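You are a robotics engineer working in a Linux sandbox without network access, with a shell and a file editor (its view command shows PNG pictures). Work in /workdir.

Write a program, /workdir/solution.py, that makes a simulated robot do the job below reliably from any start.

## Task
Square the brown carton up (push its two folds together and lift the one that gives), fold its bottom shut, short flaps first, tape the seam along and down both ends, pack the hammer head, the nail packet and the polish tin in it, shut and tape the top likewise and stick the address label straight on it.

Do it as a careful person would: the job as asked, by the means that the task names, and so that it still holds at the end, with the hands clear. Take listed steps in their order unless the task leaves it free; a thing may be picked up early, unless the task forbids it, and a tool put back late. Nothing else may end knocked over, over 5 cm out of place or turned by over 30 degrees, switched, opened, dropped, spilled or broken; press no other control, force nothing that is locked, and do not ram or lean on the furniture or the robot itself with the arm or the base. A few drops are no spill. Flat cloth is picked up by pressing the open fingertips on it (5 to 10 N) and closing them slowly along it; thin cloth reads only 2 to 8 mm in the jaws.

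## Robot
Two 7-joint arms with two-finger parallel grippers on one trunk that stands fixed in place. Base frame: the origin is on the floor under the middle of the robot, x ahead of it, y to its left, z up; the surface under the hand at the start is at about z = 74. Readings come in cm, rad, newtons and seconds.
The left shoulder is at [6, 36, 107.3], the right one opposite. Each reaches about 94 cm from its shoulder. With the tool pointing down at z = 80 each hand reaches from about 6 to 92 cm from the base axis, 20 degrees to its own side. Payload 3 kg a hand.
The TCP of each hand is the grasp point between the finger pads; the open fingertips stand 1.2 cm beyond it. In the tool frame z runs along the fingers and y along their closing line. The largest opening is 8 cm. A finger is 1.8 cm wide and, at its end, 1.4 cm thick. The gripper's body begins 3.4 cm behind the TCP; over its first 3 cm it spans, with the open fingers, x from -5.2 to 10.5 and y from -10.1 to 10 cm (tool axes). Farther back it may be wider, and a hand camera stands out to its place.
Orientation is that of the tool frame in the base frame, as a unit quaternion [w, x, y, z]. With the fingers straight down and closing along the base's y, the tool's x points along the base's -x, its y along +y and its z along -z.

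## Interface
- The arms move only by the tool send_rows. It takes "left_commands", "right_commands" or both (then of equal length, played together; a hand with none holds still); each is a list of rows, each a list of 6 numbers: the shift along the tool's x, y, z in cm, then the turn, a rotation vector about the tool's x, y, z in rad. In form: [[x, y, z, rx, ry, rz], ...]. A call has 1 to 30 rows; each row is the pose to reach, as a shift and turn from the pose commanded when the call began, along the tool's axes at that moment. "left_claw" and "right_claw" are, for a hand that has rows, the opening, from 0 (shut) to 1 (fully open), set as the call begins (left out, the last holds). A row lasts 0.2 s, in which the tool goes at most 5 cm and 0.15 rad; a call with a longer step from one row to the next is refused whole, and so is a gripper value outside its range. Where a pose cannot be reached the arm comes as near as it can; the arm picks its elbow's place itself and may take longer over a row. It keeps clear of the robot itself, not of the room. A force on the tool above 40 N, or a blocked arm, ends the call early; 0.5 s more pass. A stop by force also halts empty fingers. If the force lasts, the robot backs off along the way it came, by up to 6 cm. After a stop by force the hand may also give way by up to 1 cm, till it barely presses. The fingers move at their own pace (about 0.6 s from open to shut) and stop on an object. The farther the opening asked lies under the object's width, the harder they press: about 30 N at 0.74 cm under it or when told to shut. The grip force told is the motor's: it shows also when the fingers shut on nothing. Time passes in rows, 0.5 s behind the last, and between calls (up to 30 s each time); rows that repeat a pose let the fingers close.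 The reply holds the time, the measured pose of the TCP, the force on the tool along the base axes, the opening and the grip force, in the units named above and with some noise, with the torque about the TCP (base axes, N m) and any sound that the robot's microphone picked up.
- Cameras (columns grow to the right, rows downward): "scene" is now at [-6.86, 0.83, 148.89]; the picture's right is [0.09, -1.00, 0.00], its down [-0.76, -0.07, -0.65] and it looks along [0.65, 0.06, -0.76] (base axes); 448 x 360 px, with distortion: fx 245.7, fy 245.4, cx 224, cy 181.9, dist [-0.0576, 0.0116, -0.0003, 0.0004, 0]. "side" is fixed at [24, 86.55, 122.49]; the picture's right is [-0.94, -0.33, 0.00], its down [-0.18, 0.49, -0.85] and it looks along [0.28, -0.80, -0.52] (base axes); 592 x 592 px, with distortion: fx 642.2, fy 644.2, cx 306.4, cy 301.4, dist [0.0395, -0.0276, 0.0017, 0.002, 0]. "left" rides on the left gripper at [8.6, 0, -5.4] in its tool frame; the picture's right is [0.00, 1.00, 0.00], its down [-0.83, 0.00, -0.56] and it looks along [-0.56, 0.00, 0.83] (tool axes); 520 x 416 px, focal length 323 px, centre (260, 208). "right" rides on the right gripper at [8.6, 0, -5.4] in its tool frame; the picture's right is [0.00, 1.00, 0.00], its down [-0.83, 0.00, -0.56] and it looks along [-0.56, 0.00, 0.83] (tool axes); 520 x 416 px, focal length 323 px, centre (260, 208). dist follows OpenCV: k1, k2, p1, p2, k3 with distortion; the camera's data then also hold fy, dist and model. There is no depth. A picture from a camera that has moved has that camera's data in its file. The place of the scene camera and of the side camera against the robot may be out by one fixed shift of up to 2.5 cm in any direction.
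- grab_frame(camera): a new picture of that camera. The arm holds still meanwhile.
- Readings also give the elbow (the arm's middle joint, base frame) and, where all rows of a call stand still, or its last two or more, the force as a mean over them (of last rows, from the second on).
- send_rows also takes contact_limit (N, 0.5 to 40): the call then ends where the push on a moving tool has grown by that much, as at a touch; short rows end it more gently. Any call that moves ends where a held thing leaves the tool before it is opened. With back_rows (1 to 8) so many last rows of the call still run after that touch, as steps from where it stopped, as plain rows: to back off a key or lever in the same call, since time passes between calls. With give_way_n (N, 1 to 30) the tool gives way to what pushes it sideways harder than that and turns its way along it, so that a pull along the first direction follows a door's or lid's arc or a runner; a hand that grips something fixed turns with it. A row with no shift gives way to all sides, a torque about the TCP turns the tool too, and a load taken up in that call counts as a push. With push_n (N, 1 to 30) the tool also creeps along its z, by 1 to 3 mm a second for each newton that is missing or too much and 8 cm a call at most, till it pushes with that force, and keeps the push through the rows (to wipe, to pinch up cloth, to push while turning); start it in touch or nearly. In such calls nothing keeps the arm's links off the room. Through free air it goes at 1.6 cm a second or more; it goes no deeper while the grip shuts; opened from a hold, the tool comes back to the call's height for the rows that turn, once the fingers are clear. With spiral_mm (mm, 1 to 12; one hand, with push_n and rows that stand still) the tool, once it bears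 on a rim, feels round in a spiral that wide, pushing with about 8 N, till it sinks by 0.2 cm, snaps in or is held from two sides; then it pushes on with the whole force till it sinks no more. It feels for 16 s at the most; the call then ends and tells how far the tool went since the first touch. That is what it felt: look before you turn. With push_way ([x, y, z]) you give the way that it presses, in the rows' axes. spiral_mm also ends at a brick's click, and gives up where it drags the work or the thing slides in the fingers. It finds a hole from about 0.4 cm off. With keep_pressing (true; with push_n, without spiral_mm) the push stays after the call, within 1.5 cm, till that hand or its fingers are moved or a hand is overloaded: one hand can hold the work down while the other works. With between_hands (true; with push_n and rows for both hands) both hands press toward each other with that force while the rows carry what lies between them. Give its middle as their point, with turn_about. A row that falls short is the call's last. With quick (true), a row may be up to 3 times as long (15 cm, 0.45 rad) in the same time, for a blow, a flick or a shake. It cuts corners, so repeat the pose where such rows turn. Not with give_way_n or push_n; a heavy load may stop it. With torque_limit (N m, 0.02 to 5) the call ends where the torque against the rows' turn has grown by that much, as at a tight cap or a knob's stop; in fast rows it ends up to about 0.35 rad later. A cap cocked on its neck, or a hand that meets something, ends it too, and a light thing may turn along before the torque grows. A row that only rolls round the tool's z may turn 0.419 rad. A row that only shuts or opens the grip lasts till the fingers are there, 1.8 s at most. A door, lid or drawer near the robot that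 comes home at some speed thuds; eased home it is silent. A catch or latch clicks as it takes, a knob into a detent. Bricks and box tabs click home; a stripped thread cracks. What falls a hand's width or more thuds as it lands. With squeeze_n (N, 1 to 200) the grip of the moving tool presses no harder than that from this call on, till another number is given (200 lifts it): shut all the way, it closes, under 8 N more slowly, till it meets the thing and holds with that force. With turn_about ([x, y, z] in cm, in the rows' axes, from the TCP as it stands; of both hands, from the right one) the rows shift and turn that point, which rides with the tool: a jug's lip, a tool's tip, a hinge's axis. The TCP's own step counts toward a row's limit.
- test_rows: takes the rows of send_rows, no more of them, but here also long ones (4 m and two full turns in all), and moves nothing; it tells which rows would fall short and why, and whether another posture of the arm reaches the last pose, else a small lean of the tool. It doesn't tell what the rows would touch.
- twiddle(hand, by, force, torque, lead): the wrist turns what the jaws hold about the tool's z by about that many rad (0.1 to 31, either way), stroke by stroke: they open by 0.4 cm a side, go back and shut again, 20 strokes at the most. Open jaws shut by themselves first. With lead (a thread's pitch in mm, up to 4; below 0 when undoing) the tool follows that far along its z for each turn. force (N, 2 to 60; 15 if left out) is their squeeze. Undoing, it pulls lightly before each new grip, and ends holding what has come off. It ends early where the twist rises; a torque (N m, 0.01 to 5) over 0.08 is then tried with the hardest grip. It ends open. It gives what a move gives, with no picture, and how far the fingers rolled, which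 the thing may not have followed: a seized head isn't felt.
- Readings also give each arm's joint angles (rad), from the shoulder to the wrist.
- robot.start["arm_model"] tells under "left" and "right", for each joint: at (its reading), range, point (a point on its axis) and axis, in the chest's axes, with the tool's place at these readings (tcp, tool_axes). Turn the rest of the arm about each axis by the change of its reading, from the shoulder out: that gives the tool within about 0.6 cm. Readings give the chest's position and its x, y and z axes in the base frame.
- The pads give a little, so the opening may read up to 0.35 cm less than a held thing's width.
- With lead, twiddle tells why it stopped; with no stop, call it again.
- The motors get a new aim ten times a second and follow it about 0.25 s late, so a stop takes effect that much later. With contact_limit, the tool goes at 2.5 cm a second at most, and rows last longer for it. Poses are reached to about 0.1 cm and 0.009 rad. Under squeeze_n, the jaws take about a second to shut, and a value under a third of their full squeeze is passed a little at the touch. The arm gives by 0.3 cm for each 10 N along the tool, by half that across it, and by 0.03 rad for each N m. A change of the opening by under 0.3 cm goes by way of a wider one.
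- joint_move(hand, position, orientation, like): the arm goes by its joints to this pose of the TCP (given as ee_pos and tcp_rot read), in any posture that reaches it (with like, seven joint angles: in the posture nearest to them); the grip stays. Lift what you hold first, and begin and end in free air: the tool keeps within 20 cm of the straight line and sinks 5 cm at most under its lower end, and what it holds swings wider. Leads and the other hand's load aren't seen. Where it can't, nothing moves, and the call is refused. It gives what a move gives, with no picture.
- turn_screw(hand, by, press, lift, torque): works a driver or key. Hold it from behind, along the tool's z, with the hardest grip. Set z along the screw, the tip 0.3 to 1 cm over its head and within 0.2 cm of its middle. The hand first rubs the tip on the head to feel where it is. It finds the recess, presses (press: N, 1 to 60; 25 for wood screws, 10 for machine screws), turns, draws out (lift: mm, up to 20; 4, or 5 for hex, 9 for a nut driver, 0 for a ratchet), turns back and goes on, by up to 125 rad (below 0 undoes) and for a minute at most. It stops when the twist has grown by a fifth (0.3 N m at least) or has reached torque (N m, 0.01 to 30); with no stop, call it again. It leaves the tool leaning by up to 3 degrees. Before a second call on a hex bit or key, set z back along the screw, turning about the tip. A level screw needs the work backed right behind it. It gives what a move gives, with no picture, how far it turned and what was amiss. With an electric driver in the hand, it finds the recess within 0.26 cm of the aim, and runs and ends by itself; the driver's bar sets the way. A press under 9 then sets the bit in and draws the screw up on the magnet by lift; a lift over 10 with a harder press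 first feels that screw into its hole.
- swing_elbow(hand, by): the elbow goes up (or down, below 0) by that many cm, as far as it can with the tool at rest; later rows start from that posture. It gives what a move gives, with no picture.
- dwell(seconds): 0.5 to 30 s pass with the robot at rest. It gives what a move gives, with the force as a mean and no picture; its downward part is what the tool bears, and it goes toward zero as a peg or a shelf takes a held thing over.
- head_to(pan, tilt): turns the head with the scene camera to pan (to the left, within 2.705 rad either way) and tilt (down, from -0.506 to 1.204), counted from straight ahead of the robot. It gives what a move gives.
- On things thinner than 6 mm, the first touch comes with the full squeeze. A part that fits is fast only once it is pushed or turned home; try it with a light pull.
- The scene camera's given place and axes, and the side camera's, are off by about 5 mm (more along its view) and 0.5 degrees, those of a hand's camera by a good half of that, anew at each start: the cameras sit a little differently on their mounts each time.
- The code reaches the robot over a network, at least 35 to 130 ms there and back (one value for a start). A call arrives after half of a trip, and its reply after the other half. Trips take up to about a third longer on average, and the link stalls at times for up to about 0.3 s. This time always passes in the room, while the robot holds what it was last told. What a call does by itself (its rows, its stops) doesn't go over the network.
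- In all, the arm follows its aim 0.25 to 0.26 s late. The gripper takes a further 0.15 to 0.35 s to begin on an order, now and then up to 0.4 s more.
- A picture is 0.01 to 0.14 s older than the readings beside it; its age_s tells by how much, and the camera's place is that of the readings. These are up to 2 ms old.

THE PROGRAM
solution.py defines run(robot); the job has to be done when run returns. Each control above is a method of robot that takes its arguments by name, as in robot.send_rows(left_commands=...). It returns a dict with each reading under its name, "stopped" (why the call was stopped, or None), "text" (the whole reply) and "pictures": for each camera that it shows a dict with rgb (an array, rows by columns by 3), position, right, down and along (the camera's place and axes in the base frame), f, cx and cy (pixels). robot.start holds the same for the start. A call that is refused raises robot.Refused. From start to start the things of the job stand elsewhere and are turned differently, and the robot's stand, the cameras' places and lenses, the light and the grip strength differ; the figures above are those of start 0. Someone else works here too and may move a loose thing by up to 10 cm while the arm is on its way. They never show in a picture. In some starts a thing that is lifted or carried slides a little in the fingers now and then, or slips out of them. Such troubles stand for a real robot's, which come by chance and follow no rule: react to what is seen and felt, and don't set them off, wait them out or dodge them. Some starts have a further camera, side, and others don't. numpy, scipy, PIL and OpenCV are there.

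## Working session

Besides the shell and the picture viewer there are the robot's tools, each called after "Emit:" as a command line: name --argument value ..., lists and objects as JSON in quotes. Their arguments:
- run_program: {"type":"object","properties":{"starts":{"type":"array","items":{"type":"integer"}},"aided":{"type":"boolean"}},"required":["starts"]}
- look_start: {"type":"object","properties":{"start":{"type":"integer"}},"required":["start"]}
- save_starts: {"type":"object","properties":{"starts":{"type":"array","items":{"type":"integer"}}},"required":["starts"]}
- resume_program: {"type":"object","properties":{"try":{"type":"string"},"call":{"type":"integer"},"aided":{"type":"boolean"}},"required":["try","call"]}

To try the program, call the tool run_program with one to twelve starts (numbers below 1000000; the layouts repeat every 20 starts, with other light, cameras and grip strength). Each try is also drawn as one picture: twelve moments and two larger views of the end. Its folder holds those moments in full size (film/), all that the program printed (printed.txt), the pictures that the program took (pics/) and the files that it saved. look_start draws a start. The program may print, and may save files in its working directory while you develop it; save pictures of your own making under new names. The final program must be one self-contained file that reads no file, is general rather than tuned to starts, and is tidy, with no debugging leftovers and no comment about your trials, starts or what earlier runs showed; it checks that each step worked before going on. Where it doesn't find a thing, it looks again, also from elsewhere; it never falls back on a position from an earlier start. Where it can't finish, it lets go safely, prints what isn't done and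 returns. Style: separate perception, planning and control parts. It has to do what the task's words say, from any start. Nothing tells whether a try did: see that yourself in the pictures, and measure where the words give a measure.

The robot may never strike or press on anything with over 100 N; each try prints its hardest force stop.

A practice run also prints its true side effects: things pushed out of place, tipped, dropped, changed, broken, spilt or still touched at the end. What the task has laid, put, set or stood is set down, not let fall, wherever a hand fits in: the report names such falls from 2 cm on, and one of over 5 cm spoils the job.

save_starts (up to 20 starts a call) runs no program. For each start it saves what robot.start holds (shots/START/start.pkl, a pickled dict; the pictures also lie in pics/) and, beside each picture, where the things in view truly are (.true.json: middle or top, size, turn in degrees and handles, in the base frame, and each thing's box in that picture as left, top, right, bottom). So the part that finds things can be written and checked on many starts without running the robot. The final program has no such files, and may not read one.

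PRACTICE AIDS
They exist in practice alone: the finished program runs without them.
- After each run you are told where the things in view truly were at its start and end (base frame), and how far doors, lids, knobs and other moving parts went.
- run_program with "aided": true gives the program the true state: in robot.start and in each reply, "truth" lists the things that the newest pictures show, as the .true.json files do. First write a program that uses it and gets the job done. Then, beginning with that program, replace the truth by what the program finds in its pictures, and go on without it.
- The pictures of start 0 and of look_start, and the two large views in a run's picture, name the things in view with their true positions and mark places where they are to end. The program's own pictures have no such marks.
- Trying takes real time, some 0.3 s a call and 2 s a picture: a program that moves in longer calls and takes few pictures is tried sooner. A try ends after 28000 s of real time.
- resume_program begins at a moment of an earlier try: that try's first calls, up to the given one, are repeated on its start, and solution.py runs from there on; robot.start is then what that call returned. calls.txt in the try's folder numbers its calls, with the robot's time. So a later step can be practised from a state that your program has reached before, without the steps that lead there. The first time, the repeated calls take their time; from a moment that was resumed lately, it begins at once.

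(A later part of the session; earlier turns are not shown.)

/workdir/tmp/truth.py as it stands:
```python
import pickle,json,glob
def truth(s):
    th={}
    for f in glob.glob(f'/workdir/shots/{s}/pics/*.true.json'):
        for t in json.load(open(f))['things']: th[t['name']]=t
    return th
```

Emit:
run_program --starts '[200,201,202,203,204,205,206,207,208,209]' --aided false

```text
start 200: the program ran to its end; ended at 1010 s after 342 calls; force stops 0; side effects: none; picture: runs/077_start200/film.png
truly, at the start (base frame, cm): brown carton middle [51.0, 19.0, 74.2], turned -90.0 degrees; hammer head middle [41.1, 45.2, 75.5], turned -103.0 degrees; brown carton inside top [47.0, 19.0, 81.3], turned -90.0 degrees; nail packet middle [50.7, 35.5, 75.4], turned -49.0 degrees; polish tin middle [45.3, -30.5, 75.6], turned -61.0 degrees; address label middle [61.3, 43.0, 81.5], turned -90.0 degrees; red tape gun middle [57.4, -16.6, 76.9], turned 10.0 degrees; brown carton back top flap middle [59.1, 5.0, 75.1], turned to 0.0 degrees (shut 90.0, open 0.0); brown carton back wall middle [51.0, 5.0, 75.1], turned to 178.0 degrees (shut 90.0, open 0.0); label feeder middle [65.1, 43.0, 77.7], turned -90.0 degrees; brown carton right bottom flap middle [43.3, 2.0, 74.4], turned to -0.0 degrees (shut 90.0, open 0.0); brown carton back bottom flap middle [42.9, 5.0, 75.1], turned to 0.0 degrees (shut 90.0, open 0.0); leaflet middle [85.9, 12.0, 87.3], turned -90.0 degrees; brown carton left wall middle [51.0, 22.0, 74.8], turned to 2.0 degrees (shut 90.0, open 0.0); brown carton front top flap middle [59.1, 19.0, 74.2], turned to 0.0 degrees (shut 90.0, open 0.0); brown carton left bottom flap middle [43.3, 22.0, 74.8], turned to 0.0 degrees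 (shut 90.0, open 0.0)
truly, at the end (base frame, cm): brown carton middle [53.4, 8.2, 78.7], turned -164.0 degrees; hammer head middle [53.5, 18.3, 76.2], turned -165.0 degrees; brown carton inside top [51.5, 15.1, 74.8], turned -164.0 degrees; nail packet middle [54.9, 14.5, 76.1], turned 16.0 degrees; polish tin middle [47.6, 13.6, 76.3], turned 132.0 degrees; address label middle [50.2, 18.7, 83.5], turned -74.0 degrees; brown carton back top flap middle [49.9, 18.4, 83.3], turned to 90.3 degrees (shut 90.0, open 0.0); brown carton front top flap middle [52.5, 11.7, 83.3], turned to 90.2 degrees (shut 90.0, open 0.0); brown carton right top flap middle [44.8, 13.4, 82.9], turned to 89.9 degrees (shut 90.0, open 0.0); brown carton back wall middle [48.9, 21.9, 78.7], turned to 92.5 degrees (shut 90.0, open 0.0); brown carton left top flap middle [57.6, 16.7, 82.9], turned to 89.9 degrees (shut 90.0, open 0.0); red tape gun middle [57.1, -16.3, 76.9], turned 10.0 degrees; brown carton right wall middle [41.4, 12.3, 78.7], turned to 87.5 degrees (shut 90.0, open 0.0); brown carton left wall middle [61.0, 17.8, 78.7], turned to 87.5 degrees (shut 90.0, open 0.0); brown carton back bottom flap middle [49.9, 18.4, 74.2], turned to 90.0 degrees (shut 90.0, open 0.0); brown carton front bottom flap middle [52.5, 11.7, 74.2], turned to 90.0 degrees (shut 90.0, open 0.0)
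truly, parts that move: brown carton back top flap turns from 90 (shut) to 0 (open) degrees: 0 at the start, -157.7 to 90.3 on the way, 90.3 at the end; brown carton back wall turns from 90 (shut) to 0 (open) degrees: 178 at the start, 45 to 178 on the way, 92.5 at the end; brown carton right bottom flap turns from 90 (shut) to 0 (open) degrees: -0 at the start, -0 to 157 on the way, 89.7 at the end; brown carton back bottom flap turns from 90 (shut) to 0 (open) degrees: 0 at the start, -0.1 to 90.5 on the way, 90 at the end; brown carton left wall turns from 90 (shut) to 0 (open) degrees: 2 at the start, 2 to 135 on the way, 87.5 at the end; brown carton front top flap turns from 90 (shut) to 0 (open) degrees: 0 at the start, -155.1 to 90.6 on the way, 90.2 at the end; brown carton left bottom flap turns from 90 (shut) to 0 (open) degrees: 0 at the start, 0 to 157.4 on the way, 89.6 at the end; brown carton front bottom flap turns from 90 (shut) to 0 (open) degrees: 0 at the start, 0 to 90.5 on the way, 90 at the end

start 201: the program ran to its end; ended at 989 s after 335 calls; force stops 0; side effects: none; picture: runs/077_start201/film.png
truly, at the start (base frame, cm): brown carton middle [53.3, 20.2, 74.2], turned -109.0 degrees; hammer head middle [37.8, 51.4, 75.5], turned 45.0 degrees; brown carton inside top [49.6, 21.5, 81.3], turned -109.0 degrees; nail packet middle [39.7, 41.4, 75.4], turned 92.0 degrees; polish tin middle [43.8, -34.0, 75.6], turned -21.0 degrees; address label middle [56.3, 43.0, 81.5], turned -90.0 degrees; brown carton back top flap middle [56.5, 4.4, 75.1], turned to 0.0 degrees (shut 90.0, open 0.0); red tape gun middle [52.4, -16.6, 76.9], turned 10.0 degrees; brown carton back wall middle [48.8, 7.0, 75.1], turned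 to 178.0 degrees (shut 90.0, open 0.0); label feeder middle [60.1, 43.0, 77.7], turned -90.0 degrees; leaflet middle [80.9, 12.0, 87.3], turned -90.0 degrees; brown carton front top flap middle [61.0, 17.6, 74.2], turned to 0.0 degrees (shut 90.0, open 0.0); brown carton right bottom flap middle [40.5, 6.7, 74.4], turned to -0.0 degrees (shut 90.0, open 0.0); brown carton back bottom flap middle [41.1, 9.7, 75.1], turned to 0.0 degrees (shut 90.0, open 0.0); brown carton left top flap middle [61.6, 20.6, 74.8], turned to 0.0 degrees (shut 90.0, open 0.0); brown carton left bottom flap middle [47.0, 25.6, 74.8], turned to 0.0 degrees (shut 90.0, open 0.0)
truly, at the end (base frame, cm): brown carton middle [52.2, 6.1, 78.7], turned -169.0 degrees; hammer head middle [52.8, 16.0, 76.2], turned -169.0 degrees; brown carton inside top [50.8, 13.2, 74.8], turned -169.0 degrees; nail packet middle [53.3, 11.8, 76.0], turned -169.0 degrees; polish tin middle [46.5, 11.6, 76.3], turned 78.0 degrees; address label middle [49.4, 16.6, 83.5], turned -78.0 degrees; brown carton back top flap middle [49.5, 16.6, 83.3], turned to 90.3 degrees (shut 90.0, open 0.0); brown carton front top flap middle [51.5, 9.6, 83.3], turned to 90.2 degrees (shut 90.0, open 0.0); brown carton right top flap middle [43.9, 12.0, 82.9], turned to 89.9 degrees (shut 90.0, open 0.0); brown carton left top flap middle [57.0, 14.2, 82.9], turned to 89.9 degrees (shut 90.0, open 0.0); brown carton back wall middle [48.8, 20.1, 78.7], turned to 92.7 degrees (shut 90.0, open 0.0); red tape gun middle [52.4, -16.6, 76.9], turned 10.0 degrees; brown carton right wall middle [40.5, 11.1, 78.7], turned to 87.3 degrees (shut 90.0, open 0.0); brown carton left wall middle [60.5, 15.1, 78.7], turned to 87.3 degrees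 (shut 90.0, open 0.0); brown carton back bottom flap middle [49.5, 16.6, 74.2], turned to 90.0 degrees (shut 90.0, open 0.0); brown carton front bottom flap middle [51.5, 9.6, 74.2], turned to 90.0 degrees (shut 90.0, open 0.0)
truly, parts that move: brown carton back top flap turns from 90 (shut) to 0 (open) degrees: 0 at the start, -157.7 to 90.3 on the way, 90.3 at the end; brown carton back wall turns from 90 (shut) to 0 (open) degrees: 178 at the start, 45 to 178 on the way, 92.7 at the end; brown carton front top flap turns from 90 (shut) to 0 (open) degrees: 0 at the start, -154.5 to 90.6 on the way, 90.2 at the end; brown carton right bottom flap turns from 90 (shut) to 0 (open) degrees: -0 at the start, -0 to 157.3 on the way, 89.7 at the end; brown carton back bottom flap turns from 90 (shut) to 0 (open) degrees: 0 at the start, -0.1 to 90.5 on the way, 90 at the end; brown carton left top flap turns from 90 (shut) to 0 (open) degrees: 0 at the start, 0 to 136.1 on the way, 89.9 at the end; brown carton left bottom flap turns from 90 (shut) to 0 (open) degrees: 0 at the start, 0 to 161.6 on the way, 89.6 at the end; brown carton front bottom flap turns from 90 (shut) to 0 (open) degrees: 0 at the start, 0 to 90.6 on the way, 90 at the end

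start 202: the program ran to its end; ended at 1015 s after 341 calls; force stops 0; side effects: none; picture: runs/077_start202/film.png
truly, at the start (base frame, cm): brown carton middle [51.8, 13.1, 74.2], turned -85.0 degrees; hammer head middle [43.3, 37.7, 75.5], turned -65.0 degrees; brown carton inside top [47.8, 12.7, 81.3], turned -85.0 degrees; nail packet middle [52.8, 40.8, 75.4], turned -106.0 degrees; polish tin middle [55.4, -39.0, 75.6], turned 10.0 degrees; address label middle [62.0, 38.4, 81.5], turned -93.0 degrees; brown carton back top flap middle [61.0, -0.2, 75.1], turned to 0.0 degrees (shut 90.0, open 0.0); red tape gun middle [62.4, -21.6, 76.9], turned 10.0 degrees; brown carton back wall middle [52.9, -0.9, 75.1], turned to 178.0 degrees (shut 90.0, open 0.0); leaflet middle [89.9, 13.5, 87.3], turned -102.0 degrees; label feeder middle [65.8, 38.2, 77.7], turned -93.0 degrees; brown carton front top flap middle [59.9, 13.7, 74.2], turned to 0.0 degrees (shut 90.0, open 0.0); brown carton left top flap middle [59.2, 16.7, 74.8], turned to 0.0 degrees (shut 90.0, open 0.0); brown carton back bottom flap middle [44.8, -1.5, 75.1], turned to 0.0 degrees (shut 90.0, open 0.0); brown carton left wall middle [51.5, 16.1, 74.8], turned to 2.0 degrees (shut 90.0, open 0.0); brown carton front bottom flap middle [43.7, 12.4, 74.2], turned to 0.0 degrees (shut 90.0, open 0.0)
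truly, at the end (base frame, cm): brown carton middle [58.6, 2.1, 78.7], turned -173.0 degrees; hammer head middle [59.0, 12.0, 76.1], turned 8.0 degrees; brown carton inside top [57.7, 9.2, 74.8], turned -173.0 degrees; nail packet middle [60.0, 7.8, 76.0], turned 9.0 degrees; polish tin middle [53.2, 7.7, 76.3], turned -167.0 degrees; address label middle [56.8, 12.8, 83.5], turned -84.0 degrees; brown carton back top flap middle [56.6, 12.7, 83.3], turned to 90.3 degrees (shut 90.0, open 0.0); brown carton front top flap middle [58.1, 5.6, 83.3], turned to 90.2 degrees (shut 90.0, open 0.0); brown carton right top flap middle [50.8, 8.5, 82.9], turned to 89.9 degrees (shut 90.0, open 0.0); brown carton left top flap middle [63.9, 9.9, 82.9], turned to 89.9 degrees (shut 90.0, open 0.0); brown carton back wall middle [56.1, 16.3, 78.7], turned to 92.7 degrees (shut 90.0, open 0.0); red tape gun middle [62.1, -21.3, 76.9], turned 10.0 degrees; brown carton right wall middle [47.2, 7.9, 78.7], turned to 87.3 degrees (shut 90.0, open 0.0); brown carton left wall middle [67.4, 10.5, 78.7], turned to 87.3 degrees (shut 90.0, open 0.0); brown carton back bottom flap middle [56.6, 12.7, 74.2], turned to 90.0 degrees (shut 90.0, open 0.0); label feeder middle [65.8, 38.2, 77.7], turned -93.0 degrees
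truly, parts that move: brown carton back top flap turns from 90 (shut) to 0 (open) degrees: 0 at the start, -152.9 to 90.3 on the way, 90.3 at the end; brown carton back wall turns from 90 (shut) to 0 (open) degrees: 178 at the start, 45 to 178 on the way, 92.7 at the end; brown carton front top flap turns from 90 (shut) to 0 (open) degrees: 0 at the start, -158 to 90.5 on the way, 90.2 at the end; brown carton left top flap turns from 90 (shut) to 0 (open) degrees: 0 at the start, 0 to 136.5 on the way, 89.9 at the end; brown carton back bottom flap turns from 90 (shut) to 0 (open) degrees: 0 at the start, -0.4 to 90.5 on the way, 90 at the end; brown carton left wall turns from 90 (shut) to 0 (open) degrees: 2 at the start, 2 to 135 on the way, 87.3 at the end; brown carton front bottom flap turns from 90 (shut) to 0 (open) degrees: 0 at the start, 0 to 90.5 on the way, 90 at the end; brown carton left bottom flap turns from 90 (shut) to 0 (open) degrees: 0 at the start, 0 to 160.1 on the way, 89.6 at the end

start 203: the program ran to its end; ended at 1120 s after 370 calls; force stops 0; side effects: none; picture: runs/077_start203/film.png
truly, at the start (base frame, cm): brown carton middle [53.9, 8.7, 74.2], turned -58.0 degrees; hammer head middle [56.1, 37.5, 75.5], turned 76.0 degrees; brown carton inside top [50.5, 6.6, 81.3], turned -58.0 degrees; nail packet middle [43.3, 29.8, 75.4], turned -48.0 degrees; polish tin middle [42.1, -49.7, 75.6], turned -179.0 degrees; address label middle [62.7, 34.2, 81.5], turned -90.0 degrees; brown carton right wall middle [62.9, -5.8, 74.4], turned to 2.0 degrees (shut 90.0, open 0.0); brown carton back wall middle [61.3, -3.2, 75.1], turned to 178.0 degrees (shut 90.0, open 0.0); red tape gun middle [57.4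, -26.6, 76.9], turned 10.0 degrees; brown carton right top flap middle [69.4, -1.7, 74.4], turned to -0.0 degrees (shut 90.0, open 0.0); brown carton right bottom flap middle [56.3, -9.8, 74.4], turned to -0.0 degrees (shut 90.0, open 0.0); leaflet middle [85.9, 2.8, 87.3], turned -87.0 degrees; brown carton back top flap middle [68.2, 1.1, 75.1], turned to 0.0 degrees (shut 90.0, open 0.0); label feeder middle [66.5, 34.3, 77.7], turned -90.0 degrees; brown carton back bottom flap middle [54.3, -7.5, 75.1], turned to 0.0 degrees (shut 90.0, open 0.0); brown carton left top flap middle [58.8, 15.3, 74.8], turned to 0.0 degrees (shut 90.0, open 0.0)
truly, at the end (base frame, cm): brown carton middle [51.2, 6.2, 78.7], turned -166.0 degrees; hammer head middle [51.3, 16.2, 76.2], turned -166.0 degrees; brown carton inside top [49.4, 13.1, 74.8], turned -166.0 degrees; nail packet middle [52.1, 12.1, 76.1], turned 15.0 degrees; polish tin middle [45.3, 11.6, 76.3], turned 40.0 degrees; address label middle [48.1, 16.6, 83.5], turned -77.0 degrees; brown carton back top flap middle [47.9, 16.5, 83.3], turned to 90.3 degrees (shut 90.0, open 0.0); brown carton front top flap middle [50.3, 9.6, 83.3], turned to 90.2 degrees (shut 90.0, open 0.0); brown carton right top flap middle [42.6, 11.6, 82.9], turned to 89.9 degrees (shut 90.0, open 0.0); brown carton left top flap middle [55.6, 14.5, 82.9], turned to 89.9 degrees (shut 90.0, open 0.0); brown carton back wall middle [47.0, 19.9, 78.7], turned to 92.7 degrees (shut 90.0, open 0.0); brown carton right wall middle [39.2, 10.5, 78.7], turned to 87.3 degrees (shut 90.0, open 0.0); brown carton left wall middle [59.0, 15.6, 78.7], turned to 87.3 degrees (shut 90.0, open 0.0); brown carton back bottom flap middle [47.9,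 16.5, 74.2], turned to 90.0 degrees (shut 90.0, open 0.0); brown carton front bottom flap middle [50.3, 9.6, 74.2], turned to 90.0 degrees (shut 90.0, open 0.0); brown carton right bottom flap middle [42.6, 11.6, 74.5], turned to 89.7 degrees (shut 90.0, open 0.0)
truly, parts that move: brown carton right wall turns from 90 (shut) to 0 (open) degrees: 2 at the start, 2 to 135 on the way, 87.3 at the end; brown carton back wall turns from 90 (shut) to 0 (open) degrees: 178 at the start, 45 to 178 on the way, 92.7 at the end; brown carton right top flap turns from 90 (shut) to 0 (open) degrees: -0 at the start, -0 to 133.7 on the way, 89.9 at the end; brown carton right bottom flap turns from 90 (shut) to 0 (open) degrees: -0 at the start, -0 to 157.7 on the way, 89.7 at the end; brown carton back top flap turns from 90 (shut) to 0 (open) degrees: 0 at the start, -157.6 to 90.3 on the way, 90.3 at the end; brown carton back bottom flap turns from 90 (shut) to 0 (open) degrees: 0 at the start, -0.2 to 90.5 on the way, 90 at the end; brown carton left top flap turns from 90 (shut) to 0 (open) degrees: 0 at the start, 0 to 136.1 on the way, 89.9 at the end; brown carton left wall turns from 90 (shut) to 0 (open) degrees: 2 at the start, 2 to 135 on the way, 87.3 at the end
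Trying to square the carton up: the fingers do not meet the nail packet.

start 204: the program ran to its end; ended at 1072 s after 352 calls; force stops 0; side effects: none; picture: runs/077_start204/film.png
truly, at the start (base frame, cm): brown carton middle [41.3, 15.0, 74.2], turned -60.0 degrees; hammer head middle [46.4, 55.5, 75.5], turned 118.0 degrees; brown carton inside top [37.9, 13.0, 81.3], turned -60.0 degrees; nail packet middle [44.0, 38.1, 75.4], turned -124.0 degrees; polish tin middle [59.6, -31.9, 75.6], turned 51.0 degrees; address label middle [57.1, 40.0, 81.5], turned -106.0 degrees; label feeder middle [60.7, 38.9, 77.7], turned -106.0 degrees; brown carton back top flap middle [55.3, 6.8, 75.1], turned to 0.0 degrees (shut 90.0, open 0.0); brown carton back wall middle [48.2, 2.8, 75.1], turned to 178.0 degrees (shut 90.0, open 0.0); red tape gun middle [52.4, -16.6, 76.9], turned 10.0 degrees; leaflet middle [85.1, 11.6, 87.3], turned -95.0 degrees; brown carton back bottom flap middle [41.1, -1.2, 75.1], turned to 0.0 degrees (shut 90.0, open 0.0); brown carton left top flap middle [46.6, 21.4, 74.8], turned to 0.0 degrees (shut 90.0, open 0.0); brown carton front top flap middle [48.4, 19.0, 74.2], turned to 0.0 degrees (shut 90.0, open 0.0); brown carton left wall middle [39.8, 17.6, 74.8], turned to 2.0 degrees (shut 90.0, open 0.0); brown carton front bottom flap middle [34.2, 11.0, 74.2], turned to 0.0 degrees (shut 90.0, open 0.0)
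truly, at the end (base frame, cm): brown carton middle [57.6, 2.0, 78.7], turned -162.0 degrees; hammer head middle [56.9, 11.9, 76.2], turned -164.0 degrees; brown carton inside top [55.4, 8.8, 74.8], turned -162.0 degrees; nail packet middle [58.3, 7.9, 76.1], turned -163.0 degrees; polish tin middle [51.4, 7.1, 76.3], turned -143.0 degrees; address label middle [53.8, 12.1, 83.5], turned -73.0 degrees; brown carton back top flap middle [53.7, 12.1, 83.3], turned to 90.3 degrees (shut 90.0, open 0.0); brown carton front top flap middle [56.5, 5.4, 83.3], turned to 90.2 degrees (shut 90.0, open 0.0); brown carton left top flap middle [61.5, 10.6, 82.9], turned to 89.9 degrees (shut 90.0, open 0.0); brown carton right top flap middle [48.7, 6.9, 82.9], turned to 89.9 degrees (shut 90.0, open 0.0); brown carton back wall middle [52.6, 15.5, 78.7], turned to 92.6 degrees (shut 90.0, open 0.0); red tape gun middle [52.5, -16.8, 76.9], turned 11.0 degrees; brown carton left wall middle [64.8, 11.8, 78.7], turned to 87.4 degrees (shut 90.0, open 0.0); brown carton right wall middle [45.4, 5.7, 78.7], turned to 87.4 degrees (shut 90.0, open 0.0); label feeder middle [60.7, 38.9, 77.7], turned -106.0 degrees; brown carton back bottom flap middle [53.7, 12.1, 74.2], turned to 90.0 degrees (shut 90.0, open 0.0)
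truly, parts that move: brown carton back top flap turns from 90 (shut) to 0 (open) degrees: 0 at the start, -159.1 to 90.3 on the way, 90.3 at the end; brown carton back wall turns from 90 (shut) to 0 (open) degrees: 178 at the start, 45 to 178 on the way, 92.6 at the end; brown carton back bottom flap turns from 90 (shut) to 0 (open) degrees: 0 at the start, -0.2 to 90.5 on the way, 90 at the end; brown carton left top flap turns from 90 (shut) to 0 (open) degrees: 0 at the start, 0 to 136.1 on the way, 89.9 at the end; brown carton front top flap turns from 90 (shut) to 0 (open) degrees: 0 at the start, -154.7 to 90.6 on the way, 90.2 at the end; brown carton left wall turns from 90 (shut) to 0 (open) degrees: 2 at the start, 2 to 135 on the way, 87.4 at the end; brown carton front bottom flap turns from 90 (shut) to 0 (open) degrees: 0 at the start, 0 to 90.5 on the way, 90 at the end; brown carton left bottom flap turns from 90 (shut) to 0 (open) degrees: 0 at the start, 0 to 157.7 on the way, 89.6 at the end

start 205: the program ran to its end; ended at 838 s after 235 calls; force stops 0; side effects: none; picture: runs/077_start205/film.png
truly, at the start (base frame, cm): brown carton middle [56.0, 24.0, 74.2], turned -90.0 degrees; hammer head middle [73.4, 35.5, 75.5], turned -160.0 degrees; brown carton inside top [52.0, 24.0, 81.3], turned -90.0 degrees; nail packet middle [56.1, 49.8, 75.4], turned 142.0 degrees; polish tin middle [55.4, -30.3, 75.6], turned -51.0 degrees; address label middle [66.3, 48.0, 81.5], turned -90.0 degrees; brown carton left bottom flap middle [48.2, 27.0, 74.8], turned to 0.0 degrees (shut 90.0, open 0.0); brown carton front bottom flap middle [47.9, 24.0, 74.2], turned to 0.0 degrees (shut 90.0, open 0.0); brown carton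 left wall middle [56.0, 27.0, 74.8], turned to 2.0 degrees (shut 90.0, open 0.0); brown carton left top flap middle [63.7, 27.0, 74.8], turned to 0.0 degrees (shut 90.0, open 0.0); brown carton right bottom flap middle [48.3, 7.0, 74.4], turned to -0.0 degrees (shut 90.0, open 0.0); brown carton back bottom flap middle [47.9, 10.0, 75.1], turned to 0.0 degrees (shut 90.0, open 0.0); brown carton front top flap middle [64.1, 24.0, 74.2], turned to 0.0 degrees (shut 90.0, open 0.0); brown carton back wall middle [56.0, 10.0, 75.1], turned to 178.0 degrees (shut 90.0, open 0.0); label feeder middle [70.1, 48.0, 77.7], turned -90.0 degrees; red tape gun middle [62.4, -11.6, 76.9], turned 10.0 degrees
truly, at the end (base frame, cm): brown carton middle [53.9, 9.1, 78.7], turned -166.0 degrees; hammer head middle [72.3, 39.9, 75.5], turned -172.0 degrees; brown carton inside top [52.2, 16.1, 74.8], turned -166.0 degrees; nail packet middle [54.9, 52.4, 75.4], turned 142.0 degrees; polish tin middle [55.4, -30.3, 75.6], turned -51.0 degrees; address label middle [66.3, 48.0, 81.5], turned -90.0 degrees; brown carton left top flap middle [61.8, 18.5, 86.5], turned to 0.0 degrees (shut 90.0, open 0.0); brown carton right top flap middle [42.0, 13.5, 86.5], turned to -0.0 degrees (shut 90.0, open 0.0); brown carton front top flap middle [54.8, 5.7, 83.1], turned to -93.0 degrees (shut 90.0, open 0.0); brown carton back top flap middle [49.0, 26.3, 82.9], turned to -97.2 degrees (shut 90.0, open 0.0); brown carton left wall middle [61.8, 18.5, 78.7], turned to 87.3 degrees (shut 90.0, open 0.0); brown carton back wall middle [49.8, 22.9, 78.7], turned to 92.7 degrees (shut 90.0, open 0.0); brown carton left bottom flap middle [58.3, 17.5, 74.7], turned to 92.5 degrees (shut 90.0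, open 0.0); brown carton right wall middle [42.0, 13.6, 78.7], turned to 87.3 degrees (shut 90.0, open 0.0); brown carton front bottom flap middle [53.0, 12.6, 74.2], turned to 90.3 degrees (shut 90.0, open 0.0); brown carton back bottom flap middle [50.7, 19.4, 74.2], turned to 90.2 degrees (shut 90.0, open 0.0)
truly, parts that move: brown carton left bottom flap turns from 90 (shut) to 0 (open) degrees: 0 at the start, 0 to 156.9 on the way, 92.5 at the end; brown carton front bottom flap turns from 90 (shut) to 0 (open) degrees: 0 at the start, 0 to 90.5 on the way, 90.3 at the end; brown carton left wall turns from 90 (shut) to 0 (open) degrees: 2 at the start, 2 to 135 on the way, 87.3 at the end; brown carton left top flap turns from 90 (shut) to 0 (open) degrees: 0 at the start, 0 to 0 on the way, 0 at the end; brown carton right bottom flap turns from 90 (shut) to 0 (open) degrees: -0 at the start, -0 to 157 on the way, 92.6 at the end; brown carton back bottom flap turns from 90 (shut) to 0 (open) degrees: 0 at the start, 0 to 90.5 on the way, 90.2 at the end; brown carton front top flap turns from 90 (shut) to 0 (open) degrees: 0 at the start, -153.7 to 0.5 on the way, -93 at the end; brown carton back wall turns from 90 (shut) to 0 (open) degrees: 178 at the start, 45 to 178 on the way, 92.7 at the end
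Trying to pack the hammer head: a move was stopped (stopped in row 8 (left hand): the held thing left the tool; the commanded pose is now the measured one).
Trying to pack the hammer head: there is no free place for the hammer head.
Trying to pack the hammer head: there is no free place for the hammer head.
Trying to pack the hammer head: there is no free place for the hammer head.
Trying to pack the hammer head: there is no free place for the hammer head.
Trying to pack the hammer head: there is no free place for the hammer head.
Not done: pack the hammer head; pack the nail packet; pack the polish tin; fold the short top flaps; shut and tape the top; stick the label on.

start 206: the program ran to its end; ended at 1188 s after 402 calls; force stops 0; side effects: none; picture: runs/077_start206/film.png
truly, at the start (base frame, cm): hammer head middle [42.8, 55.1, 75.5], turned 115.0 degrees; brown carton inside top [33.4, 20.0, 81.3], turned -63.0 degrees; nail packet middle [44.5, 40.8, 75.4], turned -75.0 degrees; polish tin middle [34.4, -32.4, 75.6], turned 46.0 degrees; address label middle [53.7, 49.3, 81.5], turned -79.0 degrees; brown carton back bottom flap middle [36.1, 5.6, 75.1], turned to 0.0 degrees (shut 90.0, open 0.0); brown carton back wall middle [43.3, 9.4, 75.1], turned to 178.0 degrees (shut 90.0, open 0.0); label feeder middle [57.4, 50.0, 77.7], turned -79.0 degrees; brown carton back top flap middle [50.5, 13.1, 75.1], turned to 0.0 degrees (shut 90.0, open 0.0); red tape gun middle [47.4, -11.6, 76.9], turned 10.0 degrees; brown carton front bottom flap middle [29.6, 18.1, 74.2], turned to 0.0 degrees (shut 90.0, open 0.0); brown carton left bottom flap middle [28.6, 20.9, 74.8], turned to 0.0 degrees (shut 90.0, open 0.0); brown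 carton left wall middle [35.5, 24.5, 74.8], turned to 2.0 degrees (shut 90.0, open 0.0); brown carton front top flap middle [44.1, 25.5, 74.2], turned to 0.0 degrees (shut 90.0, open 0.0); brown carton left top flap middle [42.4, 28.0, 74.8], turned to 0.0 degrees (shut 90.0, open 0.0)
truly, at the end (base frame, cm): brown carton middle [51.5, 8.7, 78.7], turned -163.0 degrees; hammer head middle [51.2, 18.9, 76.2], turned -163.0 degrees; nail packet middle [52.8, 14.8, 76.1], turned -163.0 degrees; polish tin middle [45.8, 13.7, 76.3], turned 88.0 degrees; address label middle [48.1, 19.0, 83.5], turned -73.0 degrees; brown carton back top flap middle [47.7, 18.8, 83.3], turned to 90.3 degrees (shut 90.0, open 0.0); brown carton front top flap middle [50.5, 12.1, 83.3], turned to 90.2 degrees (shut 90.0, open 0.0); brown carton left top flap middle [55.5, 17.3, 82.9], turned to 89.9 degrees (shut 90.0, open 0.0); brown carton back wall middle [46.7, 22.2, 78.7], turned to 92.7 degrees (shut 90.0, open 0.0); brown carton right top flap middle [42.8, 13.6, 82.9], turned to 89.9 degrees (shut 90.0, open 0.0); red tape gun middle [47.7, -11.4, 76.9], turned 10.0 degrees; brown carton left wall middle [58.8, 18.5, 78.7], turned to 87.3 degrees (shut 90.0, open 0.0); brown carton right wall middle [39.4, 12.4, 78.7], turned to 87.3 degrees (shut 90.0, open 0.0); brown carton back bottom flap middle [47.7, 18.8, 74.2], turned to 90.0 degrees (shut 90.0, open 0.0); brown carton front bottom flap middle [50.5, 12.1, 74.2], turned to 90.0 degrees (shut 90.0, open 0.0); brown carton left bottom flap middle [55.5, 17.3, 74.5], turned to 89.6 degrees (shut 90.0, open 0.0)
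truly, parts that move: brown carton back bottom flap turns from 90 (shut) to 0 (open) degrees: 0 at the start, 0 to 90.5 on the way, 90 at the end; brown carton back wall turns from 90 (shut) to 0 (open) degrees: 178 at the start, 45 to 178 on the way, 92.7 at the end; brown carton back top flap turns from 90 (shut) to 0 (open) degrees: 0 at the start, -160 to 90.3 on the way, 90.3 at the end; brown carton front bottom flap turns from 90 (shut) to 0 (open) degrees: 0 at the start, 0 to 90.5 on the way, 90 at the end; brown carton left bottom flap turns from 90 (shut) to 0 (open) degrees: 0 at the start, 0 to 159 on the way, 89.6 at the end; brown carton left wall turns from 90 (shut) to 0 (open) degrees: 2 at the start, 2 to 135 on the way, 87.3 at the end; brown carton front top flap turns from 90 (shut) to 0 (open) degrees: 0 at the start, -155.6 to 90.6 on the way, 90.2 at the end; brown carton left top flap turns from 90 (shut) to 0 (open) degrees: 0 at the start, 0 to 136.1 on the way, 89.9 at the end
Trying to pack the nail packet: a move was stopped (stopped in row 4 (left hand): the held thing left the tool; the commanded pose is now the measured one).

start 207: the program ran to its end; ended at 1165 s after 403 calls; force stops 0; side effects: none; picture: runs/077_start207/film.png
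truly, at the start (base frame, cm): brown carton middle [44.4, 1.1, 74.2], turned -115.0 degrees; hammer head middle [45.6, 39.6, 75.5], turned 4.0 degrees; brown carton inside top [40.8, 2.8, 81.3], turned -115.0 degrees; nail packet middle [41.4, 25.5, 75.4], turned -142.0 degrees; polish tin middle [39.0, -41.7, 75.6], turned 47.0 degrees; address label middle [57.1, 26.5, 81.5], turned -110.0 degrees; red tape gun middle [52.4, -26.6, 76.9], turned 10.0 degrees; brown carton back top flap middle [45.8, -15.0, 75.1], turned to 0.0 degrees (shut 90.0, open 0.0); brown carton front top flap middle [51.8, -2.3, 74.2], turned to 0.0 degrees (shut 90.0, open 0.0); brown carton left top flap middle [52.7, 0.6, 74.8], turned to 0.0 degrees (shut 90.0, open 0.0); brown carton back wall middle [38.5, -11.6, 75.1], turned to 178.0 degrees (shut 90.0, open 0.0); label feeder middle [60.6, 25.2, 77.7], turned -110.0 degrees; brown carton left wall middle [45.7, 3.8, 74.8], turned to 2.0 degrees (shut 90.0, open 0.0); leaflet middle [81.4, 9.6, 87.3], turned -89.0 degrees; brown carton back bottom flap middle [31.1, -8.1, 75.1], turned to 0.0 degrees (shut 90.0, open 0.0); brown carton right bottom flap middle [30.2, -11.0, 74.4], turned to -0.0 degrees (shut 90.0, open 0.0)
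truly, at the end (base frame, cm): brown carton middle [51.1, -2.8, 78.7], turned -175.0 degrees; hammer head middle [52.4, 7.0, 76.2], turned 6.0 degrees; brown carton inside top [50.5, 4.4, 74.8], turned -175.0 degrees; nail packet middle [53.8, 2.9, 76.1], turned -175.0 degrees; polish tin middle [46.1, 3.2, 76.3], turned -72.0 degrees; address label middle [49.8, 7.9, 83.5], turned -86.0 degrees; brown carton back top flap middle [49.6, 7.9, 83.3], turned to 90.3 degrees (shut 90.0, open 0.0); brown carton front top flap middle [50.8, 0.8, 83.3], turned to 90.2 degrees (shut 90.0, open 0.0); brown carton right top flap middle [43.6, 3.9, 82.9], turned to 90.0 degrees (shut 90.0, open 0.0); brown carton left top flap middle [56.8, 4.7, 82.9], turned to 90.0 degrees (shut 90.0, open 0.0); brown carton back wall middle [49.3, 11.5, 78.7], turned to 92.7 degrees (shut 90.0, open 0.0); brown carton right wall middle [40.1, 3.5, 78.7], turned to 87.3 degrees (shut 90.0, open 0.0); brown carton left wall middle [60.4, 5.2, 78.7], turned to 87.3 degrees (shut 90.0, open 0.0); red tape gun middle [52.4, -26.5, 76.9], turned 10.0 degrees; label feeder middle [60.7, 25.2, 77.7], turned -110.0 degrees; brown carton back bottom flap middle [49.6, 7.9, 74.2], turned to 90.0 degrees (shut 90.0, open 0.0)
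truly, parts that move: brown carton back top flap turns from 90 (shut) to 0 (open) degrees: 0 at the start, -155.7 to 90.3 on the way, 90.3 at the end; brown carton front top flap turns from 90 (shut) to 0 (open) degrees: 0 at the start, -156.4 to 90.5 on the way, 90.2 at the end; brown carton left top flap turns from 90 (shut) to 0 (open) degrees: 0 at the start, 0 to 136.2 on the way, 90 at the end; brown carton back wall turns from 90 (shut) to 0 (open) degrees: 178 at the start, 45 to 178 on the way, 92.7 at the end; brown carton left wall turns from 90 (shut) to 0 (open) degrees: 2 at the start, 2 to 135 on the way, 87.3 at the end; brown carton back bottom flap turns from 90 (shut) to 0 (open) degrees: 0 at the start, -0.1 to 90.5 on the way, 90 at the end; brown carton right bottom flap turns from 90 (shut) to 0 (open) degrees: -0 at the start, -0 to 159.5 on the way, 89.7 at the end; brown carton left bottom flap turns from 90 (shut) to 0 (open) degrees: 0 at the start, 0 to 156.2 on the way, 89.7 at the end
Trying to pack the nail packet: a move was stopped (stopped in row 7 (left hand): the held thing left the tool; the commanded pose is now the measured one).

start 208: the program ran to its end; ended at 1132 s after 398 calls; force stops 0; side effects: none; picture: runs/077_start208/film.png
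truly, at the start (base frame, cm): hammer head middle [52.2, 46.8, 75.5], turned -155.0 degrees; brown carton inside top [65.3, 13.6, 81.3], turned -178.0 degrees; nail packet middle [47.7, 34.7, 75.4], turned 12.0 degrees; polish tin middle [62.5, -35.2, 75.6], turned -135.0 degrees; address label middle [64.7, 42.7, 81.5], turned -59.0 degrees; label feeder middle [67.9, 44.7, 77.7], turned -59.0 degrees; red tape gun middle [62.4, -16.6, 76.9], turned 10.0 degrees; brown carton front top flap middle [65.8, 1.5, 74.2], turned to 0.0 degrees (shut 90.0, open 0.0); brown carton left top flap middle [68.8, 2.0, 74.8], turned to 0.0 degrees (shut 90.0, open 0.0); brown carton back bottom flap middle [51.2, 17.2, 75.1], turned to 0.0 degrees (shut 90.0, open 0.0); brown carton back top flap middle [51.8, 0.9, 75.1], turned to 0.0 degrees (shut 90.0, open 0.0); brown carton right bottom flap middle [48.2, 16.7, 74.4], turned to -0.0 degrees (shut 90.0, open 0.0); brown carton front bottom flap middle [65.1, 17.7, 74.2], turned to 0.0 degrees (shut 90.0, open 0.0); brown carton left bottom flap middle [68.2, 17.5, 74.8], turned to 0.0 degrees (shut 90.0, open 0.0); brown carton left wall middle [68.5, 9.7, 74.8], turned to 2.0 degrees (shut 90.0, open 0.0); brown carton back wall middle [51.5, 9.1, 75.1], turned to 178.0 degrees (shut 90.0, open 0.0)
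truly, at the end (base frame, cm): brown carton middle [56.1, 7.3, 78.7], turned -168.0 degrees; hammer head middle [56.8, 17.3, 76.2], turned -168.0 degrees; brown carton inside top [54.6, 14.3, 74.8], turned -168.0 degrees; nail packet middle [57.9, 13.2, 76.1], turned 13.0 degrees; polish tin middle [50.6, 13.1, 76.3], turned 50.0 degrees; address label middle [53.4, 17.9, 83.5], turned -77.0 degrees; brown carton back top flap middle [53.2, 17.7, 83.3], turned to 90.3 degrees (shut 90.0, open 0.0); brown carton front top flap middle [55.4, 10.8, 83.3], turned to 90.1 degrees (shut 90.0, open 0.0); brown carton right top flap middle [47.8, 13.0, 82.9], turned to 89.9 degrees (shut 90.0, open 0.0); brown carton left top flap middle [60.8, 15.5, 82.9], turned to 89.9 degrees (shut 90.0, open 0.0); brown carton back wall middle [52.4, 21.2, 78.7], turned to 92.7 degrees (shut 90.0, open 0.0); red tape gun middle [64.8, -16.2, 76.9], turned 11.0 degrees; brown carton right wall middle [44.3, 12.1, 78.7], turned to 87.3 degrees (shut 90.0, open 0.0); brown carton left wall middle [64.2, 16.5, 78.7], turned to 87.3 degrees (shut 90.0, open 0.0); brown carton back bottom flap middle [53.2, 17.7, 74.2], turned to 90.0 degrees (shut 90.0, open 0.0); brown carton front bottom flap middle [55.4, 10.8, 74.2], turned to 90.0 degrees (shut 90.0, open 0.0)
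truly, parts that move: brown carton front top flap turns from 90 (shut) to 0 (open) degrees: 0 at the start, -153.1 to 90.6 on the way, 90.1 at the end; brown carton left top flap turns from 90 (shut) to 0 (open) degrees: 0 at the start, 0 to 136.1 on the way, 89.9 at the end; brown carton back bottom flap turns from 90 (shut) to 0 (open) degrees: 0 at the start, -0.3 to 90.5 on the way, 90 at the end; brown carton back top flap turns from 90 (shut) to 0 (open) degrees: 0 at the start, -158.8 to 90.3 on the way, 90.3 at the end; brown carton right bottom flap turns from 90 (shut) to 0 (open) degrees: -0 at the start, -0 to 156.9 on the way, 89.7 at the end; brown carton front bottom flap turns from 90 (shut) to 0 (open) degrees: 0 at the start, 0 to 90.5 on the way, 90 at the end; brown carton left bottom flap turns from 90 (shut) to 0 (open) degrees: 0 at the start, 0 to 156.8 on the way, 89.6 at the end; brown carton left wall turns from 90 (shut) to 0 (open) degrees: 2 at the start, 2 to 135 on the way, 87.3 at the end

start 209: the program ran to its end; ended at 1024 s after 350 calls; force stops 0; side effects: none; picture: runs/077_start209/film.png
truly, at the start (base frame, cm): brown carton middle [51.0, 19.0, 74.2], turned -90.0 degrees; hammer head middle [37.1, 41.7, 75.5], turned -105.0 degrees; brown carton inside top [47.0, 19.0, 81.3], turned -90.0 degrees; nail packet middle [50.7, 42.7, 75.4], turned 149.0 degrees; polish tin middle [36.3, -18.7, 75.6], turned 102.0 degrees; address label middle [61.3, 43.0, 81.5], turned -90.0 degrees; brown carton back top flap middle [59.1, 5.0, 75.1], turned to 0.0 degrees (shut 90.0, open 0.0); red tape gun middle [57.4, -16.6, 76.9], turned 10.0 degrees; brown carton back wall middle [51.0, 5.0, 75.1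], turned to 178.0 degrees (shut 90.0, open 0.0); brown carton back bottom flap middle [42.9, 5.0, 75.1], turned to 0.0 degrees (shut 90.0, open 0.0); leaflet middle [85.9, 12.0, 87.3], turned -90.0 degrees; brown carton front top flap middle [59.1, 19.0, 74.2], turned to 0.0 degrees (shut 90.0, open 0.0); brown carton left top flap middle [58.7, 22.0, 74.8], turned to 0.0 degrees (shut 90.0, open 0.0); brown carton left wall middle [51.0, 22.0, 74.8], turned to 2.0 degrees (shut 90.0, open 0.0); brown carton left bottom flap middle [43.3, 22.0, 74.8], turned to 0.0 degrees (shut 90.0, open 0.0); brown carton front bottom flap middle [42.9, 19.0, 74.2], turned to 0.0 degrees (shut 90.0, open 0.0)
truly, at the end (base frame, cm): brown carton middle [53.7, 8.3, 78.7], turned -165.0 degrees; hammer head middle [52.9, 18.1, 76.1], turned 16.0 degrees; brown carton inside top [51.9, 15.2, 74.8], turned -165.0 degrees; nail packet middle [55.2, 14.5, 76.1], turned -164.0 degrees; polish tin middle [47.6, 13.0, 76.3], turned -68.0 degrees; address label middle [50.4, 18.7, 83.5], turned -76.0 degrees; brown carton back top flap middle [50.3, 18.5, 83.3], turned to 90.3 degrees (shut 90.0, open 0.0); brown carton front top flap middle [52.8, 11.7, 83.3], turned to 90.2 degrees (shut 90.0, open 0.0); brown carton right top flap middle [45.1, 13.6, 82.9], turned to 89.9 degrees (shut 90.0, open 0.0); brown carton back wall middle [49.4, 22.0, 78.7], turned to 92.8 degrees (shut 90.0, open 0.0); brown carton left top flap middle [58.0, 16.7, 82.9], turned to 89.9 degrees (shut 90.0, open 0.0); brown carton right wall middle [41.7, 12.5, 78.7], turned to 87.2 degrees (shut 90.0, open 0.0); red tape gun middle [57.4, -16.8, 76.9], turned 11.0 degrees; brown carton left wall middle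 [61.4, 17.8, 78.7], turned to 87.2 degrees (shut 90.0, open 0.0); brown carton back bottom flap middle [50.3, 18.5, 74.2], turned to 90.0 degrees (shut 90.0, open 0.0); brown carton front bottom flap middle [52.8, 11.7, 74.2], turned to 90.0 degrees (shut 90.0, open 0.0)
truly, parts that move: brown carton back top flap turns from 90 (shut) to 0 (open) degrees: 0 at the start, -159.4 to 90.3 on the way, 90.3 at the end; brown carton back wall turns from 90 (shut) to 0 (open) degrees: 178 at the start, 45 to 178 on the way, 92.8 at the end; brown carton back bottom flap turns from 90 (shut) to 0 (open) degrees: 0 at the start, -0.1 to 90.5 on the way, 90 at the end; brown carton front top flap turns from 90 (shut) to 0 (open) degrees: 0 at the start, -153.1 to 90.6 on the way, 90.2 at the end; brown carton left top flap turns from 90 (shut) to 0 (open) degrees: 0 at the start, 0 to 136.6 on the way, 89.9 at the end; brown carton left wall turns from 90 (shut) to 0 (open) degrees: 2 at the start, 2 to 135 on the way, 87.2 at the end; brown carton left bottom flap turns from 90 (shut) to 0 (open) degrees: 0 at the start, 0 to 158.6 on the way, 89.6 at the end; brown carton front bottom flap turns from 90 (shut) to 0 (open) degrees: 0 at the start, 0 to 90.5 on the way, 90 at the end
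```

View /workdir/runs/077_start205/film.png

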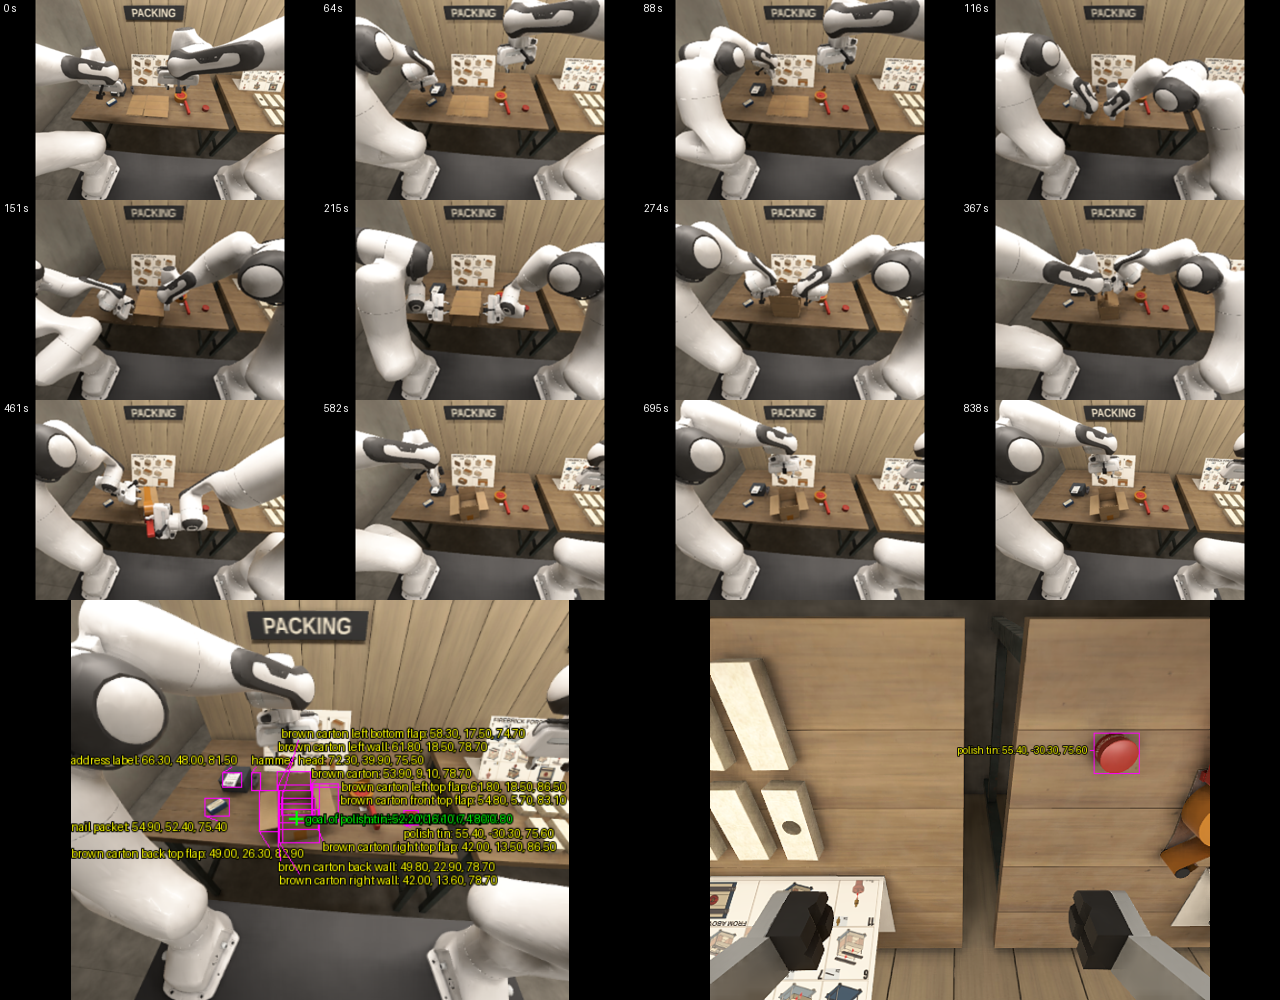

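```bash
cd /workdir; ls runs/077_start205 runs/077_start205/film; ls runs/077_start205/pics | tr '\n' ' '; tail -50 runs/077_start205/calls.txt | cut -c1-160; cat tmp/lib.py tmp/pk.py
```

```text
runs/077_start205:
calls.txt
film
film.png
pics
printed.txt
solution.py

runs/077_start205/film:
00_0s.png
01_64s.png
02_88s.png
03_116s.png
04_151s.png
05_215s.png
06_274s.png
07_367s.png
08_461s.png
09_582s.png
10_695s.png
11_838s.png
000_left.json 000_left.png 000_right.json 000_right.png 000_scene.json 000_scene.png 000_side.json 000_side.png 002_left.json 002_left.png 003_right.json 003_right.png 005_left.json 005_left.png 006_right.json 006_right.png 009_left.json 009_left.png 010_right.json 010_right.png 012_left.json 012_left.png 013_right.json 013_right.png 016_left.json 016_left.png 017_right.json 017_right.png 019_left.json 019_left.png 020_right.json 020_right.png 023_left.json 023_left.png 024_right.json 024_right.png 027_left.json 027_left.png 037_left.json 037_left.png 040_left.json 040_left.png 050_left.json 050_left.png 053_left.json 053_left.png 054_right.json 054_right.png 060_left.json 060_left.png 061_right.json 061_right.png 064_left.json 064_left.png 065_right.json 065_right.png 089_left.json 089_left.png 090_right.json 090_right.png 102_left.json 102_left.png 103_right.json 103_right.png 117_left.json 117_left.png 118_right.json 118_right.png 129_left.json 129_left.png 130_right.json 130_right.png 145_right.json 145_right.png 147_right.json 147_right.png 192_right.json 192_right.png 195_left.json 195_left.png 196_right.json 196_right.png 198_left.json 198_left.png 199_right.json 199_right.png 201_left.json 201_left.png 202_right.json 202_right.png 214_left.json 214_left.png 215_right.json 215_right.png 222_left.json 222_left.png 223_right.json 223_right.png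 227_left.json 227_left.png 234_left.json 234_left.png 235_right.json 235_right.png 239_left.json 239_left.png 241_left.json 241_left.png 245_left.json 245_left.png 246_right.json 246_right.png 249_left.json 249_left.png 253_left.json 253_left.png 254_right.json 254_right.png 257_left.json 257_left.png 261_left.json 261_left.png 262_right.json 262_right.png 265_left.json 265_left.png 269_left.json 269_left.png 270_right.json 270_right.png 273_left.json 273_left.png 186 562.1 s dwell
187 566.3 s send_rows
188 568.5 s send_rows
189 568.5 s grab_frame
190 568.6 s grab_frame
191 582.2 s send_rows
192 586.4 s send_rows
193 586.4 s grab_frame
194 588.4 s send_rows
195 590.9 s send_rows
196 593.1 s send_rows
197 595.2 s send_rows
198 596.7 s send_rows
199 600.9 s send_rows
200 600.9 s grab_frame
201 601.0 s grab_frame
202 609.7 s send_rows
203 613.3 s send_rows
204 613.3 s grab_frame
205 616.4 s send_rows
206 616.5 s grab_frame
207 648.0 s send_rows
208 652.6 s send_rows
209 652.7 s grab_frame
210 652.7 s grab_frame
211 660.2 s send_rows
212 663.7 s send_rows
213 663.8 s grab_frame
214 695.3 s send_rows
215 699.5 s send_rows
216 699.5 s grab_frame
217 699.6 s grab_frame
218 707.2 s send_rows
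219 710.8 s send_rows
220 710.8 s grab_frame
221 742.4 s send_rows
222 746.6 s send_rows
223 746.6 s grab_frame
224 746.7 s grab_frame
225 754.8 s send_rows
226 758.4 s send_rows
227 758.4 s grab_frame
228 790.0 s send_rows
229 794.2 s send_rows
230 794.2 s grab_frame
231 794.3 s grab_frame
232 802.4 s send_rows
233 805.9 s send_rows
234 806.0 s grab_frame
235 837.5 s send_rows
import sys,time,pickle,glob,os; sys.path.insert(0,'/workdir/tmp')
from pk import *
from truth import truth
exec(''.join(open(f).read() for f in sorted(glob.glob('/workdir/src/[a-f]_*.py'))))
np.set_printoptions(precision=2,suppress=True,linewidth=200)
def prep(P,n=8):
    V=[View.of(p['cam'],p) for p in P]; C=Cameras(V[:n],74.0); return [C.develop(v) for v in V]
def draw(v,parts,im=None,col=(0,255,0)):
    im=v.rgb.copy() if im is None else im
    c,_=cv2.findContours(silhouette(v,parts),cv2.RETR_LIST,cv2.CHAIN_APPROX_NONE); cv2.drawContours(im,c,-1,col,1); return im
def fs(f): return 'None' if f is None else '(%.1f,%.1f,%.1f)'%(*f.origin[:2],f.yaw)
_d=open('/workdir/src/dev.py').read(); exec(_d[_d.index('THINGS ='):_d.index('def fs')]); exec(_d[_d.index('def unpack_state'):_d.index('class DevHands')])
class _J: pass
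def state_of(p):
    j=_J(); unpack_state(j,p['state']); return j
def views_of(run,*calls):
    P=[p for p in pics(run) if p.get('call') in calls]; j=state_of(P[0]); return j,[j.cameras.develop(View.of(p['cam'],p)) for p in P],P
import pickle,glob,cv2,numpy as np,sys,json,os
def load(f):
    d=json.load(open(f[:-4]+'.json')); d={k:np.array(v) if isinstance(v,list) else v for k,v in d.items()}; d['rgb']=cv2.imread(f)[...,::-1].copy(); d['name']=f; d['cam']=f[:-4].split('_')[-1]; return d
def pics(run):
    """hand-camera pictures of a run in order; with stage/truth when the harness saved them"""
    r=glob.glob('/workdir/runs/%s*'%run)[0]
    P=[load(f) for f in sorted(glob.glob(r+'/pics/*.png'),key=lambda f:(int(f.split('/')[-1].split('_')[0]),f)) if 'left' in f or 'right' in f]
    if os.path.exists(r+'/shots.pkl'):
        M=pickle.load(open(r+'/shots.pkl','rb'))
        for p,m in zip(P[::-1],M[::-1]): p.update(m)
    return P
def mont(ims,cols,sc=1,names=None,out='/workdir/tmp/m.png'):
    h=max(i.shape[0] for i in ims); w=max(i.shape[1] for i in ims); T=[]
    for k,i in enumerate(ims):
        t=np.zeros((h,w,3),np.uint8); t[:i.shape[0],:i.shape[1]]=i[...,::-1] if i.ndim==3 else i[...,None]
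        t=cv2.resize(t,None,fx=sc,fy=sc,interpolation=cv2.INTER_CUBIC if sc>1 else cv2.INTER_AREA)
        if names: cv2.putText(t,names[k],(3,14),0,0.45,(0,255,255),1)
        T.append(t)
    while len(T)%cols: T.append(T[0]*0)
    cv2.imwrite(out,np.vstack([np.hstack(T[i:i+cols]) for i in range(0,len(T),cols)]))
def show(P,cols,sc): mont([p['rgb'] for p in P],cols,sc,['%s %s %s'%(p['name'].split('/')[-3][:3],p.get('call',p['name'].split('/')[-1][:-4]),p.get('stage','')) for p in P])
```

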